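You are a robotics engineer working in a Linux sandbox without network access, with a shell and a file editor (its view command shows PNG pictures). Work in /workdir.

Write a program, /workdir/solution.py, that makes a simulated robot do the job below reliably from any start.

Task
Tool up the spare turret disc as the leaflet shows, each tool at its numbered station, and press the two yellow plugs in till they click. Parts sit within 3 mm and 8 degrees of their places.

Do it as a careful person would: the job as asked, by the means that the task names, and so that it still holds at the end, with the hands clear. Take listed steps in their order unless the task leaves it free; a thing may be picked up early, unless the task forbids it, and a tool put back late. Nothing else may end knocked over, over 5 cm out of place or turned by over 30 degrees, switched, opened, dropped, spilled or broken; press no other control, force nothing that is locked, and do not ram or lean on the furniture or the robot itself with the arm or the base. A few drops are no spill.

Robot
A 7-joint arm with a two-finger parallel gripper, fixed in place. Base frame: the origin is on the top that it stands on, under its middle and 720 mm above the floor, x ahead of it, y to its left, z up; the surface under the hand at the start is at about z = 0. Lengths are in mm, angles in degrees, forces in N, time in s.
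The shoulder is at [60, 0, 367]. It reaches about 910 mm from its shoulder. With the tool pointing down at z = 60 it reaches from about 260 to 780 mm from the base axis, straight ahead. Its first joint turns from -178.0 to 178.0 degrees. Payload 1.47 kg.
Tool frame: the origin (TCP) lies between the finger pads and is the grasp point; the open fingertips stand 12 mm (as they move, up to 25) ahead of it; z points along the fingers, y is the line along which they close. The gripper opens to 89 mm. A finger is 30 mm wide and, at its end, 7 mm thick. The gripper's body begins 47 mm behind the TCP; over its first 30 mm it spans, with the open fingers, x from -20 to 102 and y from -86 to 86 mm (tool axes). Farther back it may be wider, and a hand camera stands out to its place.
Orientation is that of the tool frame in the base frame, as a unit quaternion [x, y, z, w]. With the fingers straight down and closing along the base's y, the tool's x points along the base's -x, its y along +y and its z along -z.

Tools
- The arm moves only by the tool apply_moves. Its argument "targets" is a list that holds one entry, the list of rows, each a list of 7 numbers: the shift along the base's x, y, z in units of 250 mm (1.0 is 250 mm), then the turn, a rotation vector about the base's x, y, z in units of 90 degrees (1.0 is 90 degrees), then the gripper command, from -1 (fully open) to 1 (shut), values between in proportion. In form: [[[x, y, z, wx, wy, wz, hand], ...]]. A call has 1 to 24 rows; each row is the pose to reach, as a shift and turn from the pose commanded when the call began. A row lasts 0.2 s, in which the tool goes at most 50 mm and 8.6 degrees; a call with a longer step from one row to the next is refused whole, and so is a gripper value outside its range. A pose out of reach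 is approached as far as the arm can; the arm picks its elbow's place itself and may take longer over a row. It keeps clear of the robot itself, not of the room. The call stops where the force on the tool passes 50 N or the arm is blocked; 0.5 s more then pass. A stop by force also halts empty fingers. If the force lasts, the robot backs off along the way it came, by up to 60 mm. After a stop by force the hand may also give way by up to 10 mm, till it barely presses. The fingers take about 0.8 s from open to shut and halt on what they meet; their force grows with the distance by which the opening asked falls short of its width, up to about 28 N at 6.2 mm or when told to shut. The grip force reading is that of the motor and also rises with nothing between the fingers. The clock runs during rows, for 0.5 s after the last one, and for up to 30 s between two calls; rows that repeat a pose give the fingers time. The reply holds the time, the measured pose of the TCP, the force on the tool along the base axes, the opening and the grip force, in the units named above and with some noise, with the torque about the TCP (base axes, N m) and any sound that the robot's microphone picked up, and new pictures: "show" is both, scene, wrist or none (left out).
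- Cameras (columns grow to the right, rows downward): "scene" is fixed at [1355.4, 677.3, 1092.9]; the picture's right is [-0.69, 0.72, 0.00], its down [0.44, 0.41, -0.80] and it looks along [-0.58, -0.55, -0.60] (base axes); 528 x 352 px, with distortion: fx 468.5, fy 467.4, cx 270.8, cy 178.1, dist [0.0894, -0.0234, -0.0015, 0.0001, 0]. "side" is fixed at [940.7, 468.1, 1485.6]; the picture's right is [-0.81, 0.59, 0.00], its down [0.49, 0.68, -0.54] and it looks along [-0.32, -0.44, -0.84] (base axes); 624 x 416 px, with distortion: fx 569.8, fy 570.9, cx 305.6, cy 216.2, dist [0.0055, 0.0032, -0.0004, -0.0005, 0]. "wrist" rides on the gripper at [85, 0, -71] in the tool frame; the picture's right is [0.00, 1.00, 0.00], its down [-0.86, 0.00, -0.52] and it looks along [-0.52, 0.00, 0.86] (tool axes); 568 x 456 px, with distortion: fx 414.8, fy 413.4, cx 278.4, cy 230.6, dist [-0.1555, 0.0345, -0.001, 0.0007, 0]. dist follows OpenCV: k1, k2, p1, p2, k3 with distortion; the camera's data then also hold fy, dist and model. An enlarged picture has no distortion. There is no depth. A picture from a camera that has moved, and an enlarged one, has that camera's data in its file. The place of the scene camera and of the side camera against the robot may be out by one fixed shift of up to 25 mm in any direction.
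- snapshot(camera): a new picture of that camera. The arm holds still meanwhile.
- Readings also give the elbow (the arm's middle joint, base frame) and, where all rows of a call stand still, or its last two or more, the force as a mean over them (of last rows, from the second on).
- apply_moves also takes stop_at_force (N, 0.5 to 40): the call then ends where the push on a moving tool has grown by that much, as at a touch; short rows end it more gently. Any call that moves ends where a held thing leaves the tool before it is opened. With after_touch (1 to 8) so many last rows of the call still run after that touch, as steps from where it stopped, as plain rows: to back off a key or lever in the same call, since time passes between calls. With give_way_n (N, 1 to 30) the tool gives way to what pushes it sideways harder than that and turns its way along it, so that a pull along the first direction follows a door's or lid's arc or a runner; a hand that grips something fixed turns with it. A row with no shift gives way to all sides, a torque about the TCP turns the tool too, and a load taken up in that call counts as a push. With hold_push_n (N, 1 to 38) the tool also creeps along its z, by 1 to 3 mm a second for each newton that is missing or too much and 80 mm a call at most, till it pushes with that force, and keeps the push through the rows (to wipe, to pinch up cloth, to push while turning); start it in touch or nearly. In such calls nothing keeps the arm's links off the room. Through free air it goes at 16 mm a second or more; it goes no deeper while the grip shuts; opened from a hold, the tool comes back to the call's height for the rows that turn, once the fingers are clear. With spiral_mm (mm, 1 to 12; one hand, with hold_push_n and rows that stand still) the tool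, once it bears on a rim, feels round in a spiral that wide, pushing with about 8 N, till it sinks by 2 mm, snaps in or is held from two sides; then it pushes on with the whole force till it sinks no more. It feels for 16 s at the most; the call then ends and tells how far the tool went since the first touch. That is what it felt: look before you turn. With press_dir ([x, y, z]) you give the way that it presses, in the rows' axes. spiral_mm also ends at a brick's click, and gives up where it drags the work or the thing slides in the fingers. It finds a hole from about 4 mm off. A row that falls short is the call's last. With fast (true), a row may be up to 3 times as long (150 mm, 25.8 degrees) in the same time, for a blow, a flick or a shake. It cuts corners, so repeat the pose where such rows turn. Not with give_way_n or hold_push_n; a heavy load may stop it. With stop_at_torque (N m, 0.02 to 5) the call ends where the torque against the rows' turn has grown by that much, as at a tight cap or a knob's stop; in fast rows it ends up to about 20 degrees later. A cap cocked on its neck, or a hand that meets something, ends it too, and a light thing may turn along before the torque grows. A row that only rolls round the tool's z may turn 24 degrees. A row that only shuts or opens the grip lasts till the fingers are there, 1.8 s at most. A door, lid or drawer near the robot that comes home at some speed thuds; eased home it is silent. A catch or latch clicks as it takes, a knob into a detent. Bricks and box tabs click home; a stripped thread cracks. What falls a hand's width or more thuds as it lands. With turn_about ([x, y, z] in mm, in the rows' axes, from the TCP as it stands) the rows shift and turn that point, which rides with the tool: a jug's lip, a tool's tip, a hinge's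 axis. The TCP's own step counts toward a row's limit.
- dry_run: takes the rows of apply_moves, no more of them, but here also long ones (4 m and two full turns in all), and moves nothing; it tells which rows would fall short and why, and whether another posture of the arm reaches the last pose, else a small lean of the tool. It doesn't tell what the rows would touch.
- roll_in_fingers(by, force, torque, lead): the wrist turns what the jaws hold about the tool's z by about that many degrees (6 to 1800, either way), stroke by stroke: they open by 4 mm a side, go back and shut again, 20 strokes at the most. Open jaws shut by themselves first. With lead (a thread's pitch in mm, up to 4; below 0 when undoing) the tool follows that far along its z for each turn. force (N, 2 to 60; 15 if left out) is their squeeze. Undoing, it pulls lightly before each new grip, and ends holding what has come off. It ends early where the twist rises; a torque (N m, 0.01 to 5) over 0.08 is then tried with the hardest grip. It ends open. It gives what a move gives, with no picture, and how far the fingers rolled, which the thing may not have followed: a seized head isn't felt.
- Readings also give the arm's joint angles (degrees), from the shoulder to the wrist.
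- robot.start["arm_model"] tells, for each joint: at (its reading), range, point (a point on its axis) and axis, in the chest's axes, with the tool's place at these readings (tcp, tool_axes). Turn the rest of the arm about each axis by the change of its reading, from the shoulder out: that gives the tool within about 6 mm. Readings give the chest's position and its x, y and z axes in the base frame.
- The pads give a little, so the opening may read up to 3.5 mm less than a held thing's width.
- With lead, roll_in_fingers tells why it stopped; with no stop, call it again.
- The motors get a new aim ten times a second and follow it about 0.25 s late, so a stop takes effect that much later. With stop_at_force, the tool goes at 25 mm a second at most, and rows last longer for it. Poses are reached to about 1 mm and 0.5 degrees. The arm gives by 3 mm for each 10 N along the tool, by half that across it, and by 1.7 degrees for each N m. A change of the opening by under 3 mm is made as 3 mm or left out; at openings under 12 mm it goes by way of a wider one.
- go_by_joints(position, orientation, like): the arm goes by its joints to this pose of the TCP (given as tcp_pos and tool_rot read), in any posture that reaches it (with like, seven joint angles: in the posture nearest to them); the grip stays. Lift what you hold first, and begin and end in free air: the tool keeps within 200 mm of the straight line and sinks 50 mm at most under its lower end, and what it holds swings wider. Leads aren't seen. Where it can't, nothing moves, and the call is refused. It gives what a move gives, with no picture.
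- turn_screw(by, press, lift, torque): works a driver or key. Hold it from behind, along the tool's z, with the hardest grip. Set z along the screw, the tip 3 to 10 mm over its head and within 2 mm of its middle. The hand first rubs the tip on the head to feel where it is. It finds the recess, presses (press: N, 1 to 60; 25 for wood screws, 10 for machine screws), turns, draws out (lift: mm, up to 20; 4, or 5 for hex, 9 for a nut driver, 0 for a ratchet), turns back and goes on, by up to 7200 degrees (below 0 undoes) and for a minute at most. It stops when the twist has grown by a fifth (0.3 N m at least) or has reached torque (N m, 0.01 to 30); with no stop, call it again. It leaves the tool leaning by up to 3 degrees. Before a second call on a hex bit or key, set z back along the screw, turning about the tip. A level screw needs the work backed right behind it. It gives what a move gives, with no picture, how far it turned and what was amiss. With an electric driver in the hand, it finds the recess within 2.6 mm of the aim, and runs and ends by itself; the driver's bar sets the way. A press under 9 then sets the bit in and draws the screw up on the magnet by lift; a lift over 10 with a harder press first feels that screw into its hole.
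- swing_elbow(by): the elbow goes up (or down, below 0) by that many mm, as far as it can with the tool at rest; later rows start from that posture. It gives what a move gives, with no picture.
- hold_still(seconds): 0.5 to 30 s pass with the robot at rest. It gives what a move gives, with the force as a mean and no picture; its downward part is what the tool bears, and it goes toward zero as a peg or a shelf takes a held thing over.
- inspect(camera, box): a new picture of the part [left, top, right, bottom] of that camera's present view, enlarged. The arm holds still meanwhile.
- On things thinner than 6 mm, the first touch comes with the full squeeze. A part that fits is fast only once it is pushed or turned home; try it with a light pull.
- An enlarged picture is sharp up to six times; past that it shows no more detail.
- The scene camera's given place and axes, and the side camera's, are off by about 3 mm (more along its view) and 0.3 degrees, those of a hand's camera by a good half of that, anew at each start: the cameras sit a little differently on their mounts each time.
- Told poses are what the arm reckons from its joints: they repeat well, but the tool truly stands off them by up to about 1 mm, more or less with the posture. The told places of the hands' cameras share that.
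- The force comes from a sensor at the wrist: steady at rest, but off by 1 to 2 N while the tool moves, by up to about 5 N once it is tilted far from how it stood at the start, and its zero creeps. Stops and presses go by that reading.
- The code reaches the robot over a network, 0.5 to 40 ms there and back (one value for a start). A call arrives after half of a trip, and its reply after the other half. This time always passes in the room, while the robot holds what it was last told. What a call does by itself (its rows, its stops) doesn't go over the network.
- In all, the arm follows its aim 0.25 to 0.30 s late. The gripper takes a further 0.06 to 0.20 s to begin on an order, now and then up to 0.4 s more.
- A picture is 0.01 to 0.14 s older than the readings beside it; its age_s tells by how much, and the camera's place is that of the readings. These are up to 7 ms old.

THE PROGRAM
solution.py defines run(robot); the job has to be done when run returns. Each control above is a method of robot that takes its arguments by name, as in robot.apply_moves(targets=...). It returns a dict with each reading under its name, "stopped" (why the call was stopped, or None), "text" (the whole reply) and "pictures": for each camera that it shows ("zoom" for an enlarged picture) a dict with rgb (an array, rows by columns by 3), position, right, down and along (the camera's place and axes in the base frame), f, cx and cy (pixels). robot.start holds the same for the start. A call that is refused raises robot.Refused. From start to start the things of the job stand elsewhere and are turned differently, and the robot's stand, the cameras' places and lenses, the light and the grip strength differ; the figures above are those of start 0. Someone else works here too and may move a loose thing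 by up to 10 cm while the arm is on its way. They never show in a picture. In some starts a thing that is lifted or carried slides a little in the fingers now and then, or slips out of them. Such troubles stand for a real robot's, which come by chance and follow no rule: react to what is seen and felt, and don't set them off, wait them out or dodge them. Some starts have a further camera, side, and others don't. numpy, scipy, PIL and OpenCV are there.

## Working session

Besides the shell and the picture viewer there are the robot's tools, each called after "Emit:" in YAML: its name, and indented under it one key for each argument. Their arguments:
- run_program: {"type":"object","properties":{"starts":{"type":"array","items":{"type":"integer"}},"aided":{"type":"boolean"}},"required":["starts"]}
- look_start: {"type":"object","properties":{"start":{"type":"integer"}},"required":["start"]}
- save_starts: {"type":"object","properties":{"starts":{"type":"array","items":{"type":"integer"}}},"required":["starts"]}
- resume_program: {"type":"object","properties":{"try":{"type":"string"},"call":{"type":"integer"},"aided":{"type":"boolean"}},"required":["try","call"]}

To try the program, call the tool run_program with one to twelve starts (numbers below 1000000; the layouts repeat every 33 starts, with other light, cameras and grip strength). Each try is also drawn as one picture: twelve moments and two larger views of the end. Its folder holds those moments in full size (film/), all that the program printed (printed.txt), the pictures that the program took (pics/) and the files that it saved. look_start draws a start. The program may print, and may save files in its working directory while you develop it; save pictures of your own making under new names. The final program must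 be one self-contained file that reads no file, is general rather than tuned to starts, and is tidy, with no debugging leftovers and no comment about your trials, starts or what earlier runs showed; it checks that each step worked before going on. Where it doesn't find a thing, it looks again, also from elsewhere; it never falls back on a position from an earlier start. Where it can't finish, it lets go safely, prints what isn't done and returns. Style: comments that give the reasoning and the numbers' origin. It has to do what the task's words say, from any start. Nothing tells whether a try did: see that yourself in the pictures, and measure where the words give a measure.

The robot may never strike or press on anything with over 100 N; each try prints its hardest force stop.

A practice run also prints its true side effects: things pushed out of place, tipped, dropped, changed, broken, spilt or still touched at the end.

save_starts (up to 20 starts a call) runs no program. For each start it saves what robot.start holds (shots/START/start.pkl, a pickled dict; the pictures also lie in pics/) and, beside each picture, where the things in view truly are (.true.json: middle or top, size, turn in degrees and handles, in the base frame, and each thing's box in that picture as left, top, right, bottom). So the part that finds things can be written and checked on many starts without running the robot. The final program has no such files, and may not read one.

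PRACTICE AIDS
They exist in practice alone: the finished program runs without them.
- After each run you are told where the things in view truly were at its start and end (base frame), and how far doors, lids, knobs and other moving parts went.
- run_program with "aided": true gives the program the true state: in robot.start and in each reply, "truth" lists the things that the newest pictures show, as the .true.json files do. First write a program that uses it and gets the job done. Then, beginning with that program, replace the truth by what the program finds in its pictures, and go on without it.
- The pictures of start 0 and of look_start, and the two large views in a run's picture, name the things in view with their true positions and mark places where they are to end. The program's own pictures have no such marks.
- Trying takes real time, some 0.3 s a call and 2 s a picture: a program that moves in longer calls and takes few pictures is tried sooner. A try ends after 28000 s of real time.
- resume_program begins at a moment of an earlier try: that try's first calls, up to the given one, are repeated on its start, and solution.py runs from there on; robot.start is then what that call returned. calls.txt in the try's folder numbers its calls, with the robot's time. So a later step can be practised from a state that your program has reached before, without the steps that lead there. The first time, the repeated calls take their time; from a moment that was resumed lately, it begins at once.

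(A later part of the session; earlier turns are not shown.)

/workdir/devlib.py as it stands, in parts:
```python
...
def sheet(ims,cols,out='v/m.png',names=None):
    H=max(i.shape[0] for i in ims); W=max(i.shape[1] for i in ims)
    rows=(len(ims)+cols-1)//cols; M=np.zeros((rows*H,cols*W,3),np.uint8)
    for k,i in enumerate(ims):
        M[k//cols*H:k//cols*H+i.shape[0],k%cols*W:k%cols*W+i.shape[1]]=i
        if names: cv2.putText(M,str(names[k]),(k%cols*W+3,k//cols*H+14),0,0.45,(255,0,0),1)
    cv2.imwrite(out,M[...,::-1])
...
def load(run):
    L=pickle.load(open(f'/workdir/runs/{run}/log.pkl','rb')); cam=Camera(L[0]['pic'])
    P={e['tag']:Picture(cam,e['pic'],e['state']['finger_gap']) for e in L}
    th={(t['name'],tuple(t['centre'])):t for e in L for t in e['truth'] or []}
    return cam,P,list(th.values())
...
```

```bash
cd /workdir && cat runs/008_start0/out.txt | cut -c1-260 | head -70; python3 -c "
from devlib import *
L=pickle.load(open('runs/008_start0/log.pkl','rb'))
print([e['tag'] for e in L])
S=[e for e in L if 'hover' in e['tag'] or 'held' in e['tag']]
sheet([cv2.resize(e['pic']['rgb'],(426,342)) for e in S],4,names=[e['tag'] for e in S])
print(L[0]['state'].keys()); print(L[0]['state']['text'])
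"
```

```text
cal [300.5, -281.5, 240.5] [0.1, 0.4, 0.1] 89.0 0.1 [-47.3, -11.8, -2.3, 144.8, -0.5, 47.0, 0.8]  {}
cal [300.4, -281.1, 240.0] [0.0, -0.2, 0.3] 89.0 0.0 [-40.5, -11.9, -8.9, 144.9, -2.5, 47.0, -87.7]  {}
cal [300.4, -281.3, 239.7] [-0.1, 0.2, 0.4] 89.0 0.1 [-33.0, -12.3, -16.3, 144.9, -4.7, 47.0, -145.9]  {}
cal [300.3, -281.7, 239.5] [0.0, 0.1, 0.3] 89.0 0.0 [-46.3, -11.7, -3.2, 144.9, -0.8, 46.9, 0.9]  {}
cal [300.1, -281.7, 240.0] [-0.6, 0.2, 0.3] 89.0 0.0 [-58.0, -12.0, 8.4, 145.1, 2.4, 46.8, 88.6]  {}
cal [299.7, -281.5, 239.4] [-0.2, -0.1, 0.0] 89.0 0.2 [-63.4, -12.2, 13.8, 145.1, 3.8, 46.8, 147.4]  {}
disc [400.4, -241.3, 74.3] [-0.2, -0.1, 0.5] 0.0 22.8 [-39.9, 21.7, 3.9, 139.3, -4.4, 19.1, 18.0] STOP {'stopped': "stopped in row 9: the force on the tool changed by as much as was asked; the commanded pose now lies on the row's line, as far along as the tool
disc [400.4, -241.3, 74.3] [-0.3, 0.0, 0.4] 0.0 22.6 [-39.9, 21.7, 3.9, 139.3, -4.4, 19.1, 18.0]  {}
table [359.7, -100.5, 24.5] [-0.1, 0.0, 0.3] 0.0 22.7 [-22.3, 23.8, -0.1, 156.4, -16.1, -0.1, 43.8] STOP {'stopped': "stopped in row 11: the force on the tool changed by as much as was asked; the commanded pose now lies on the row's line, as far along as the t
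table [359.7, -100.5, 24.5] [0.1, 0.1, 0.2] 0.0 22.4 [-22.3, 23.8, -0.1, 156.4, -16.1, -0.1, 43.8]  {}
orange [520.1, -250.0, 60.2] [-0.1, 0.1, 0.3] 0.0 22.4 [-35.8, 36.8, 7.1, 114.9, -8.9, 28.9, 27.8] STOP {'stopped': "stopped in row 11: the force on the tool changed by as much as was asked; the commanded pose now lies on the row's line, as far along as the to
orange [520.1, -250.0, 60.2] [0.0, 0.2, 0.4] 0.0 22.9 [-35.8, 36.8, 7.1, 114.9, -8.9, 28.9, 27.8]  {}
plug down [617.4, -289.8, 67.6] [-0.1, -0.1, 0.1] 38.1 0.0 [-35.1, 51.6, 9.6, 85.5, -11.0, 43.9, 8.9]  {}
plug shut [617.7, -290.3, 68.5] [0.2, 0.2, 1.7] 17.9 27.7 [-35.1, 51.5, 9.6, 85.5, -11.0, 43.9, 8.9]  {}
plug up [617.7, -289.8, 117.8] [0.0, 0.0, 0.3] 17.9 27.9 [-35.4, 46.0, 10.2, 86.2, -9.8, 48.7, 8.3]  {}
plug up [617.7, -289.5, 230.6] [-0.5, 0.2, 0.0] 17.9 27.7 [-35.6, 36.5, 11.0, 82.5, -7.5, 61.7, 6.8]  {}
plug hover [236.1, -344.2, 106.0] [-0.3, -0.3, -0.1] 17.9 27.6 [-60.9, 12.0, -1.9, 146.4, 0.6, 21.5, -3.3]  {}
plug in [236.4, -344.5, 94.9] [-0.2, 0.5, 0.3] 17.9 28.2 [-60.7, 14.2, -1.9, 146.1, 0.9, 19.7, -3.5] STOP {'stopped': "stopped in row 6: the force on the tool changed by as much as was asked; the commanded pose now lies on the row's line, as far along as the t
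plug still [236.4, -344.4, 94.9] [-0.1, 0.4, 0.3] 17.9 27.6 [-60.8, 14.2, -1.9, 146.1, 0.9, 19.7, -3.5]  {}
plug press [236.5, -344.9, 94.0] [-0.4, 0.1, -0.2] 17.9 27.9 [-60.6, 14.4, -2.0, 146.0, 1.0, 19.5, -3.5] STOP {'stopped': "stopped in row 7: the force on the tool changed by as much as was asked; the commanded pose now lies on the row's line, as far along as t
time: 65.6
tcp_pos: [236.5, -344.9, 94.0]
tool_rot: [0.866, -0.499, -0.001, 0.001]
wrist_force: [-0.4, 0.1, -0.2]
moment: [-0.03, -0.05, 0.0]
finger_gap: 17.9
grasp_force: 27.9
joint angles: [-60.6, 14.4, -2.0, 146.0, 1.0, 19.5, -3.5]
elbow: [119.0, -108.9, 638.2]
joints allow a turn about the tool's z of: [220.0, -220.0]
chest position: [-0.0, -0.1, 366.9]
chest axes: [[1.0, 0.0, 0.0], [0.0, 1.0, 0.0], [0.0, 0.0, 1.0]]
stopped in row 7: the force on the tool changed by as much as was asked; the commanded pose now lies on the row's line, as far along as the tool got
plug still [236.6, -345.0, 94.4] [-0.4, 0.2, -0.2] 17.9 28.1 [-60.6, 14.4, -2.0, 146.0, 1.0, 19.5, -3.5]  {}
plug open [236.2, -345.6, 94.5] [-0.4, 0.2, 0.0] 33.6 0.0 [-60.7, 14.4, -2.1, 146.0, 1.0, 19.6, -3.7]  {}
[{'name': 'yellow blanking plug', 'centre': [232.0, -339.0, 61.0], 'size': [32.0, 32.0, 34.0], 'yaw': 151.0, 'tilt': 31, 'foot_top_z': [36.0, 86.0]}]
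square down [657.0, -393.9, 64.1] [-0.2, 0.1, 0.0] 55.7 0.0 [-36.1, 75.5, 7.0, 40.4, -7.4, 64.2, -11.5]  {}
square shut [657.6, -393.3, 64.8] [-0.2, 0.0, 0.4] 35.8 28.1 [-36.1, 75.5, 7.0, 40.4, -7.4, 64.2, -11.5]  {}
square up [657.3, -393.5, 114.2] [-0.2, 0.1, -4.6] 35.8 27.9 [-36.3, 69.7, 7.1, 42.9, -7.0, 67.6, -11.5]  {}
square up [656.7, -393.1, 227.3] [-0.2, 0.2, -6.5] 35.8 28.1 [-35.1, 68.0, 6.8, 27.3, -6.0, 85.0, -12.4]  {}
square hover [357.5, -344.4, 124.5] [0.2, -0.2, -4.5] 35.8 28.0 [-50.5, 18.0, 1.2, 132.2, -0.1, 29.6, -3.6]  {}
square in [357.5, -344.4, 114.9] [-0.8, 0.2, -2.6] 35.8 28.3 [-50.3, 19.5, 1.0, 132.1, 0.0, 28.2, -3.7] STOP {'stopped': "stopped in row 6: the force on the tool changed by as much as was asked; the commanded pose now lies on the row's line, as far along as th
square still [357.6, -344.6, 114.9] [-0.7, 0.2, -3.0] 35.8 28.1 [-50.3, 19.5, 1.0, 132.1, -0.1, 28.2, -3.7]  {}
square open [357.8, -344.4, 115.0] [0.6, 0.0, 0.3] 51.8 0.2 [-50.3, 19.5, 1.0, 132.1, 0.0, 28.2, -3.7]  {}
[{'name': 'square turning holder', 'centre': [374.0, -355.0, 53.0], 'size': [70.0, 36.0, 65.0], 'yaw': -46.0, 'tilt': 0, 'foot_top_z': [20.0, 85.0]}]
round down [432.1, -52.6, 63.3] [-0.3, -0.2, 0.3] 59.5 0.1 [-24.7, 20.1, 13.2, 146.8, -19.3, 14.4, 16.5]  {}
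round shut [432.0, -52.8, 63.3] [-0.4, 0.0, 0.5] 39.7 27.9 [-24.7, 20.1, 13.1, 146.9, -19.3, 14.4, 16.5]  {}
round up [431.1, -52.8, 113.3] [0.0, -0.1, -2.9] 39.7 27.7 [-30.1, 9.8, 20.6, 148.5, -9.4, 22.8, 9.0]  {}
round up [431.8, -52.8, 229.5] [-0.5, -0.3, -2.8] 39.7 28.0 [-30.2, -10.1, 22.2, 144.5, 5.1, 45.2, -1.9]  {}
round hover [299.5, -191.7, 124.3] [0.0, 0.1, -2.5] 39.7 27.7 [-40.2, -3.4, 1.6, 162.3, -0.3, 21.2, -28.3]  {}
round in [300.1, -190.0, 83.3] [0.9, 3.5, -1.4] 39.7 27.7 [-40.4, 7.1, 1.8, 161.6, -0.5, 11.6, -28.3] STOP {'stopped': "stopped in row 13: the force on the tool changed by as much as was asked; the commanded pose now lies on the row's line, as far along as the
round still [300.1, -190.0, 83.3] [0.8, 3.7, -0.8] 39.7 27.4 [-40.4, 7.1, 1.8, 161.6, -0.5, 11.6, -28.3]  {}
round open [300.0, -189.9, 83.2] [-0.4, -0.1, 0.2] 56.0 0.0 [-40.2, 7.1, 1.6, 161.7, -0.9, 11.4, -27.8]  {}
[{'name': 'round tool holder', 'centre': [300.0, -190.0, 52.0], 'size': [40.0, 40.0, 64.0], 'yaw': 11.0, 'tilt': 0, 'foot_top_z': [20.0, 84.0]}]
sleeve down [294.3, -127.0, 72.9] [-0.3, -0.1, 0.2] 48.0 0.1 [-37.1, 5.8, 5.7, 168.6, -12.1, 5.7, 0.7] STOP {'stopped': "stopped in row 2: the force on the tool changed by as much as was asked; the commanded pose now lies on the row's line, as far along as the
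sleeve shut [294.5, -126.6, 72.7] [-0.5, -0.2, 0.2] 0.0 16.1 [-36.6, 5.9, 5.2, 168.7, -12.8, 5.5, 1.5]  {'stops so far': '1, the hardest at 50 N'}
sleeve up [294.9, -125.3, 102.6] [0.3, -0.4, 0.2] 0.0 15.7 [-38.8, -4.0, 11.6, 169.9, 1.5, 14.1, -8.5]  {'stops so far': '1, the hardest at 50 N'}
sleeve up [295.0, -125.0, 229.7] [0.0, -0.2, 0.2] 0.0 15.5 [-35.4, -34.6, 8.3, 164.5, 5.5, 49.9, -11.9]  {'stops so far': '1, the hardest at 50 N'}
sleeve hover [300.6, -192.1, 146.9] [-0.1, -0.1, 0.1] 0.0 16.0 [-39.4, -8.6, 0.8, 161.8, 0.7, 26.8, -29.1]  {'stops so far': '1, the hardest at 50 N'}
sleeve in [301.0, -192.3, 108.0] [-0.4, -0.2, 0.9] 0.0 15.5 [-39.1, 0.9, 0.5, 161.9, 0.6, 17.3, -29.0] STOP {'stopped': "stopped in row 12: the force on the tool changed by as much as was asked; the commanded pose now lies on the row's line, as far along as th
sleeve still [301.0, -192.3, 108.0] [-0.4, -0.1, 0.6] 0.0 15.9 [-39.1, 0.8, 0.5, 161.9, 0.6, 17.3, -29.0]  {'stops so far': '1, the hardest at 50 N'}
sleeve open [301.2, -192.1, 107.7] [-0.2, -0.1, 0.4] 44.2 0.1 [-39.0, 0.9, 0.5, 161.9, 0.6, 17.2, -29.0]  {'stops so far': '1, the hardest at 50 N'}
[{'name': 'round tool holder', 'centre': [300.0, -190.0, 52.0], 'size': [40.0, 40.0, 64.0], 'yaw': 11.0, 'tilt': 0, 'foot_top_z': [20.0, 84.0]}]
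spot down [6.5, -285.9, 85.2] [-0.5, 0.0, 0.2] 32.0 0.0 [-91.1, 4.8, -8.4, 164.8, 3.3, 10.5, -13.1]  {'stops so far': '1, the hardest at 50 N'}
spot shut [6.5, -285.8, 85.1] [-0.4, -0.1, 0.2] 12.2 27.9 [-91.2, 4.8, -8.4, 164.8, 3.4, 10.5, -13.1]  {'stops so far': '1, the hardest at 50 N'}
spot up [7.0, -285.0, 135.3] [-0.5, 0.1, -0.4] 12.2 28.0 [-90.8, -9.3, -10.7, 165.4, -4.5, 23.8, -7.5]  {'stops so far': '1, the hardest at 50 N'}
spot up [6.5, -284.6, 229.7] [-0.2, -0.4, -0.5] 12.2 28.0 [-94.7, -28.2, -6.1, 160.4, -4.1, 47.7, -7.7]  {'stops so far': '1, the hardest at 50 N'}
spot hover [299.5, -190.3, 186.1] [-0.4, -0.1, -0.4] 12.2 28.1 [-52.5, -17.7, 15.3, 160.7, 7.8, 36.5, -34.4]  {'stops so far': '1, the hardest at 50 N'}
spot in [300.4, -191.2, 136.3] [-0.6, 0.1, 0.9] 12.2 28.0 [-53.5, -6.5, 16.0, 162.2, 4.4, 23.9, -31.8] STOP {'stopped': "stopped in row 15: the force on the tool changed by as much as was asked; the commanded pose now lies on the row's line, as far along as th
spot still [300.3, -191.2, 136.3] [-0.2, 0.0, 0.3] 12.2 27.4 [-53.5, -6.6, 15.9, 162.3, 4.5, 23.9, -31.9]  {'stops so far': '1, the hardest at 50 N'}
['cal-50', 'cal40', 'cal100', 'cal-50', 'cal-140', 'cal-200', 'closed', 'plughover', 'plugheld', 'plugin', 'plugafter', 'squarehover', 'squareheld', 'squarein', 'squareafter', 'roundhover', 'roundheld', 'roundin', 'roundafter', 'sleevehover', 'sleeveheld', 'sleevein', 'sleeveafter', 'spothover', 'spotheld', 'spotin', 'spotafter', 'end']
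dict_keys(['stopped', 'text', 'time', 'tcp_pos', 'tool_rot', 'wrist_force', 'mean force', 'moment', 'finger_gap', 'grasp_force', 'joint angles', 'elbow', "joints allow a turn about the tool's z of", 'chest position', 'chest axes', 'truth'])
time: 4.0
tcp_pos: [300.5, -281.5, 240.5]
tool_rot: [0.906, -0.423, -0.001, -0.001]
wrist_force: [0.1, 0.4, 0.1]
mean force: [0.13, 0.36, 0.13]
moment: [-0.06, 0.02, -0.01]
finger_gap: 89.0
grasp_force: 0.1
joint angles: [-47.3, -11.8, -2.3, 144.8, -0.5, 47.0, 0.8]
elbow: [53.0, 5.0, 664.9]
joints allow a turn about the tool's z of: [180.0, -180.0]
chest position: [-0.0, -0.1, 366.9]
chest axes: [[1.0, 0.0, 0.0], [0.0, 1.0, 0.0], [0.0, 0.0, 1.0]]
```

View /workdir/v/m.png

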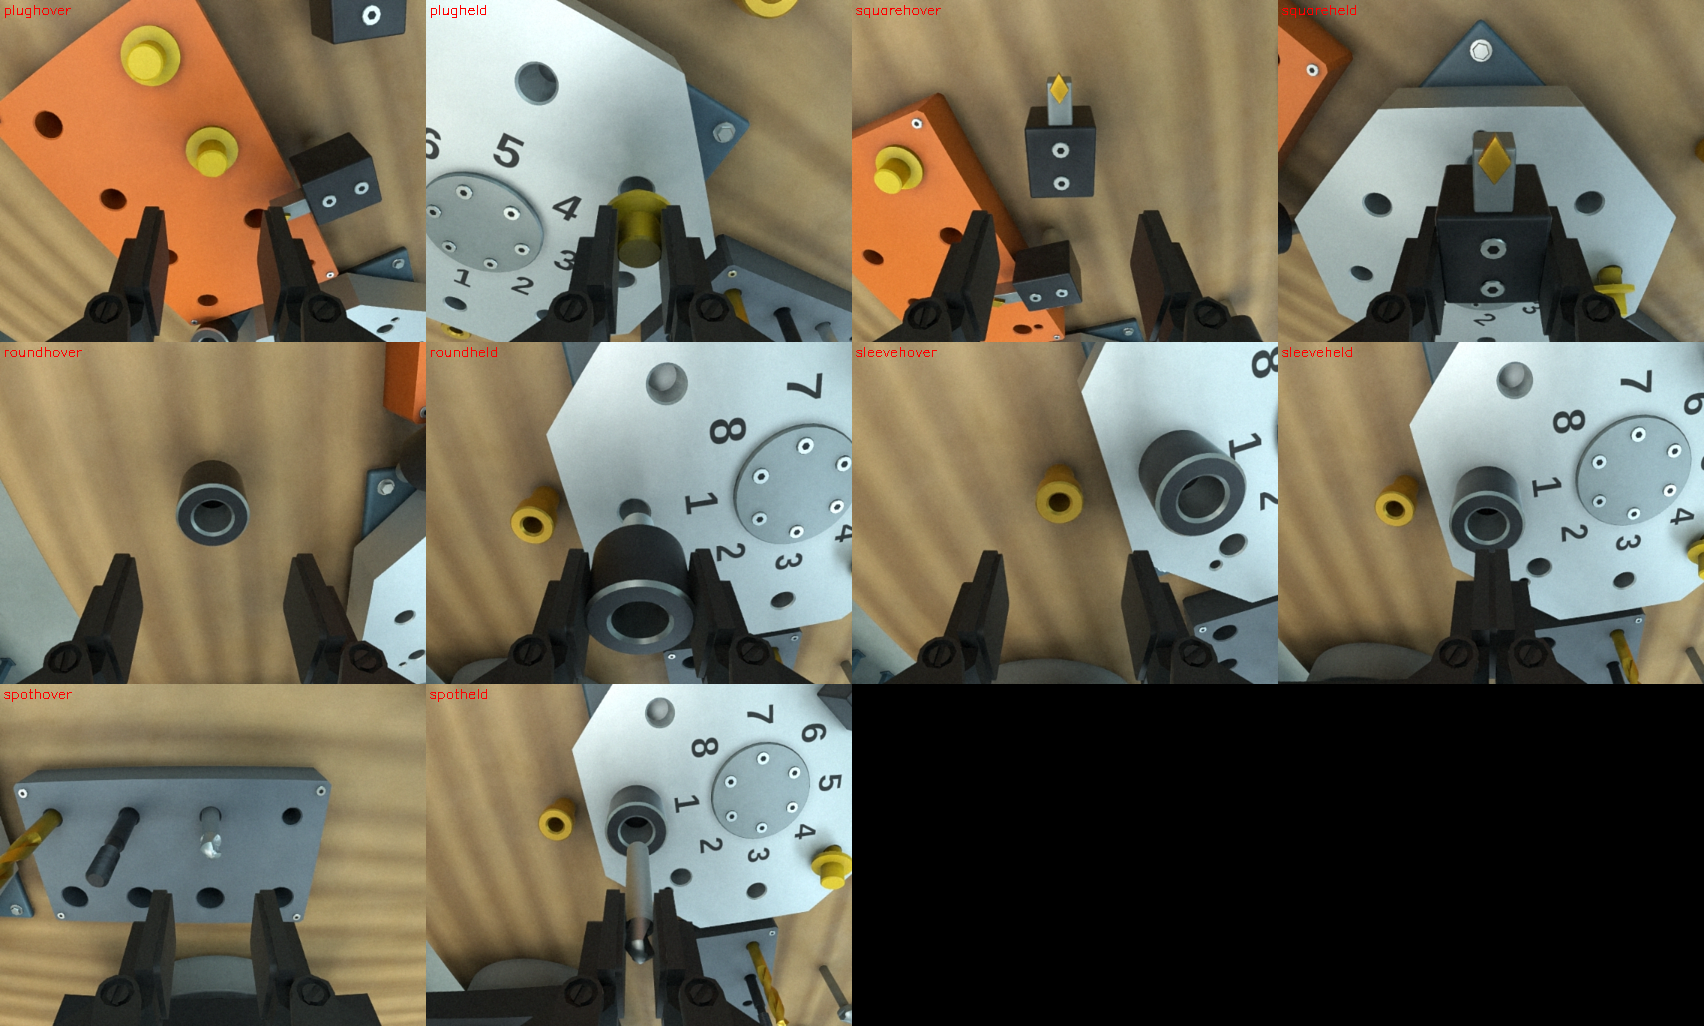

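```bash
cd /workdir && python3 -c "
import pickle,numpy as np,json,glob
s=pickle.load(open('shots/0/start.pkl','rb')); m=s['arm_model']
print(s.keys()); print(m['range']); print(np.round(m['point']).tolist()); print(m['at'])
for k in range(33):
    th={}
    for f in glob.glob(f'shots/{k}/pics/*.true.json'):
        j=json.load(open(f)); 
        for t in (j if isinstance(j,list) else j.get('things',[])): th[(t['name'],tuple(t['centre']))]=t
    near=[(t['name'][:6],t['centre'],t['tilt']) for t in th.values() if np.hypot(t['centre'][0]-60,t['centre'][1])<230]
    print(k,len(th),near)
"; ls shots/0 shots/0/pics; head -c 600 shots/0/pics/000_side.true.json
```

```text
dict_keys(['stopped', 'text', 'time', 'tcp_pos', 'tool_rot', 'wrist_force', 'moment', 'finger_gap', 'grasp_force', 'joint angles', 'elbow', 'chest position', 'chest axes', 'pictures', 'arm_model'])
[[-175.0, 175.0], [-116.0, 118.0], [-175.0, 175.0], [-3.0, 181.0], [-175.0, 175.0], [-95.0, 178.0], [-175.0, 175.0]]
[[60.0, 0.0, 0.0], [60.0, 0.0, 0.0], [40.0, 48.0, 288.0], [63.0, 2.0, 298.0], [217.0, -301.0, 207.0], [217.0, -301.0, 207.0], [251.0, -368.0, 110.0]]
[-66.85, -10.18, 4.02, 127.93, 0.78, 62.31, 116.62]
0 16 []
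1 16 [('brass ', [7.0, -164.0, 25.0], 0)]
2 16 [('round ', [247.0, -131.0, 32.0], 0)]
3 16 [('square', [227.0, -124.0, 33.0], 0)]
4 16 []
5 14 [('counte', [168.0, -166.0, 49.0], 0), ('thread', [247.0, -87.0, 56.0], 0)]
6 16 [('brass ', [-93.0, -164.0, 25.0], 0)]
7 15 [('brass ', [264.0, -97.0, 19.0], 0)]
8 16 [('brass ', [63.0, -214.0, 25.0], 0)]
9 16 [('spot d', [207.0, -127.0, 45.0], 0), ('thread', [247.0, -87.0, 56.0], 0)]
10 16 [('brass ', [69.0, -214.0, 25.0], 0)]
11 16 [('brass ', [266.0, -60.0, 19.0], 0)]
12 16 [('brass ', [262.0, -83.0, 19.0], 0)]
13 16 []
14 16 [('spot d', [172.0, -162.0, 45.0], 0), ('twist ', [251.0, -83.0, 66.0], 0), ('brass ', [177.0, 83.0, 19.0], 0), ('thread', [211.0, -122.0, 56.0], 0)]
15 16 [('brass ', [164.0, 22.0, 19.0], 0)]
16 16 [('brass ', [209.0, -141.0, 19.0], 0)]
17 16 [('brass ', [-107.0, -147.0, 19.0], 0)]
18 16 []
19 15 []
20 12 [('brass ', [222.0, 75.0, 19.0], 0), ('thread', [247.0, -87.0, 56.0], 0)]
21 16 [('brass ', [254.0, -50.0, 19.0], 0), ('brass ', [161.0, -54.0, 19.0], 0)]
22 16 [('brass ', [154.0, -87.0, 19.0], 0), ('brass ', [63.0, -164.0, 25.0], 0)]
23 16 [('spot d', [207.0, -127.0, 45.0], 0), ('thread', [247.0, -87.0, 56.0], 0)]
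24 14 []
25 15 [('spot d', [207.0, -127.0, 45.0], 0), ('thread', [247.0, -87.0, 56.0], 0)]
26 16 []
27 16 [('brass ', [57.0, -214.0, 25.0], 0)]
28 16 []
29 16 []
30 16 []
31 16 [('brass ', [-35.0, -204.0, 19.0], 0)]
32 15 []
shots/0:
pics
start.pkl

shots/0/pics:
000_scene.json
000_scene.png
000_scene.true.json
000_side.json
000_side.png
000_side.true.json
000_wrist.json
000_wrist.png
000_wrist.true.json
{"time_s": 0.0, "things": [{"name": "round tool holder", "centre": [432.0, -191.0, 35.0], "size": [40.0, 40.0, 64.0], "yaw": -13.0, "tilt": 37, "foot_top_z": [-4.0, 75.0], "box": [301, 244, 320, 259]}, {"name": "brass reducing sleeve", "centre": [294.0, -125.0, 19.0], "size": [28.0, 28.0, 38.0], "yaw": 72.0, "tilt": 0, "foot_top_z": [0.0, 38.0], "box": [359, 239, 368, 253]}, {"name": "spot drill", "centre": [7.0, -286.0, 45.0], "size": [12.0, 12.0, 79.0], "yaw": 180.0, "tilt": 0, "foot_top_z": [5.0, 84.0], "box": [399, 154, 404, 166]}, {"name": "round tool holder", "centre": [432.0, -53.0, 32.
```

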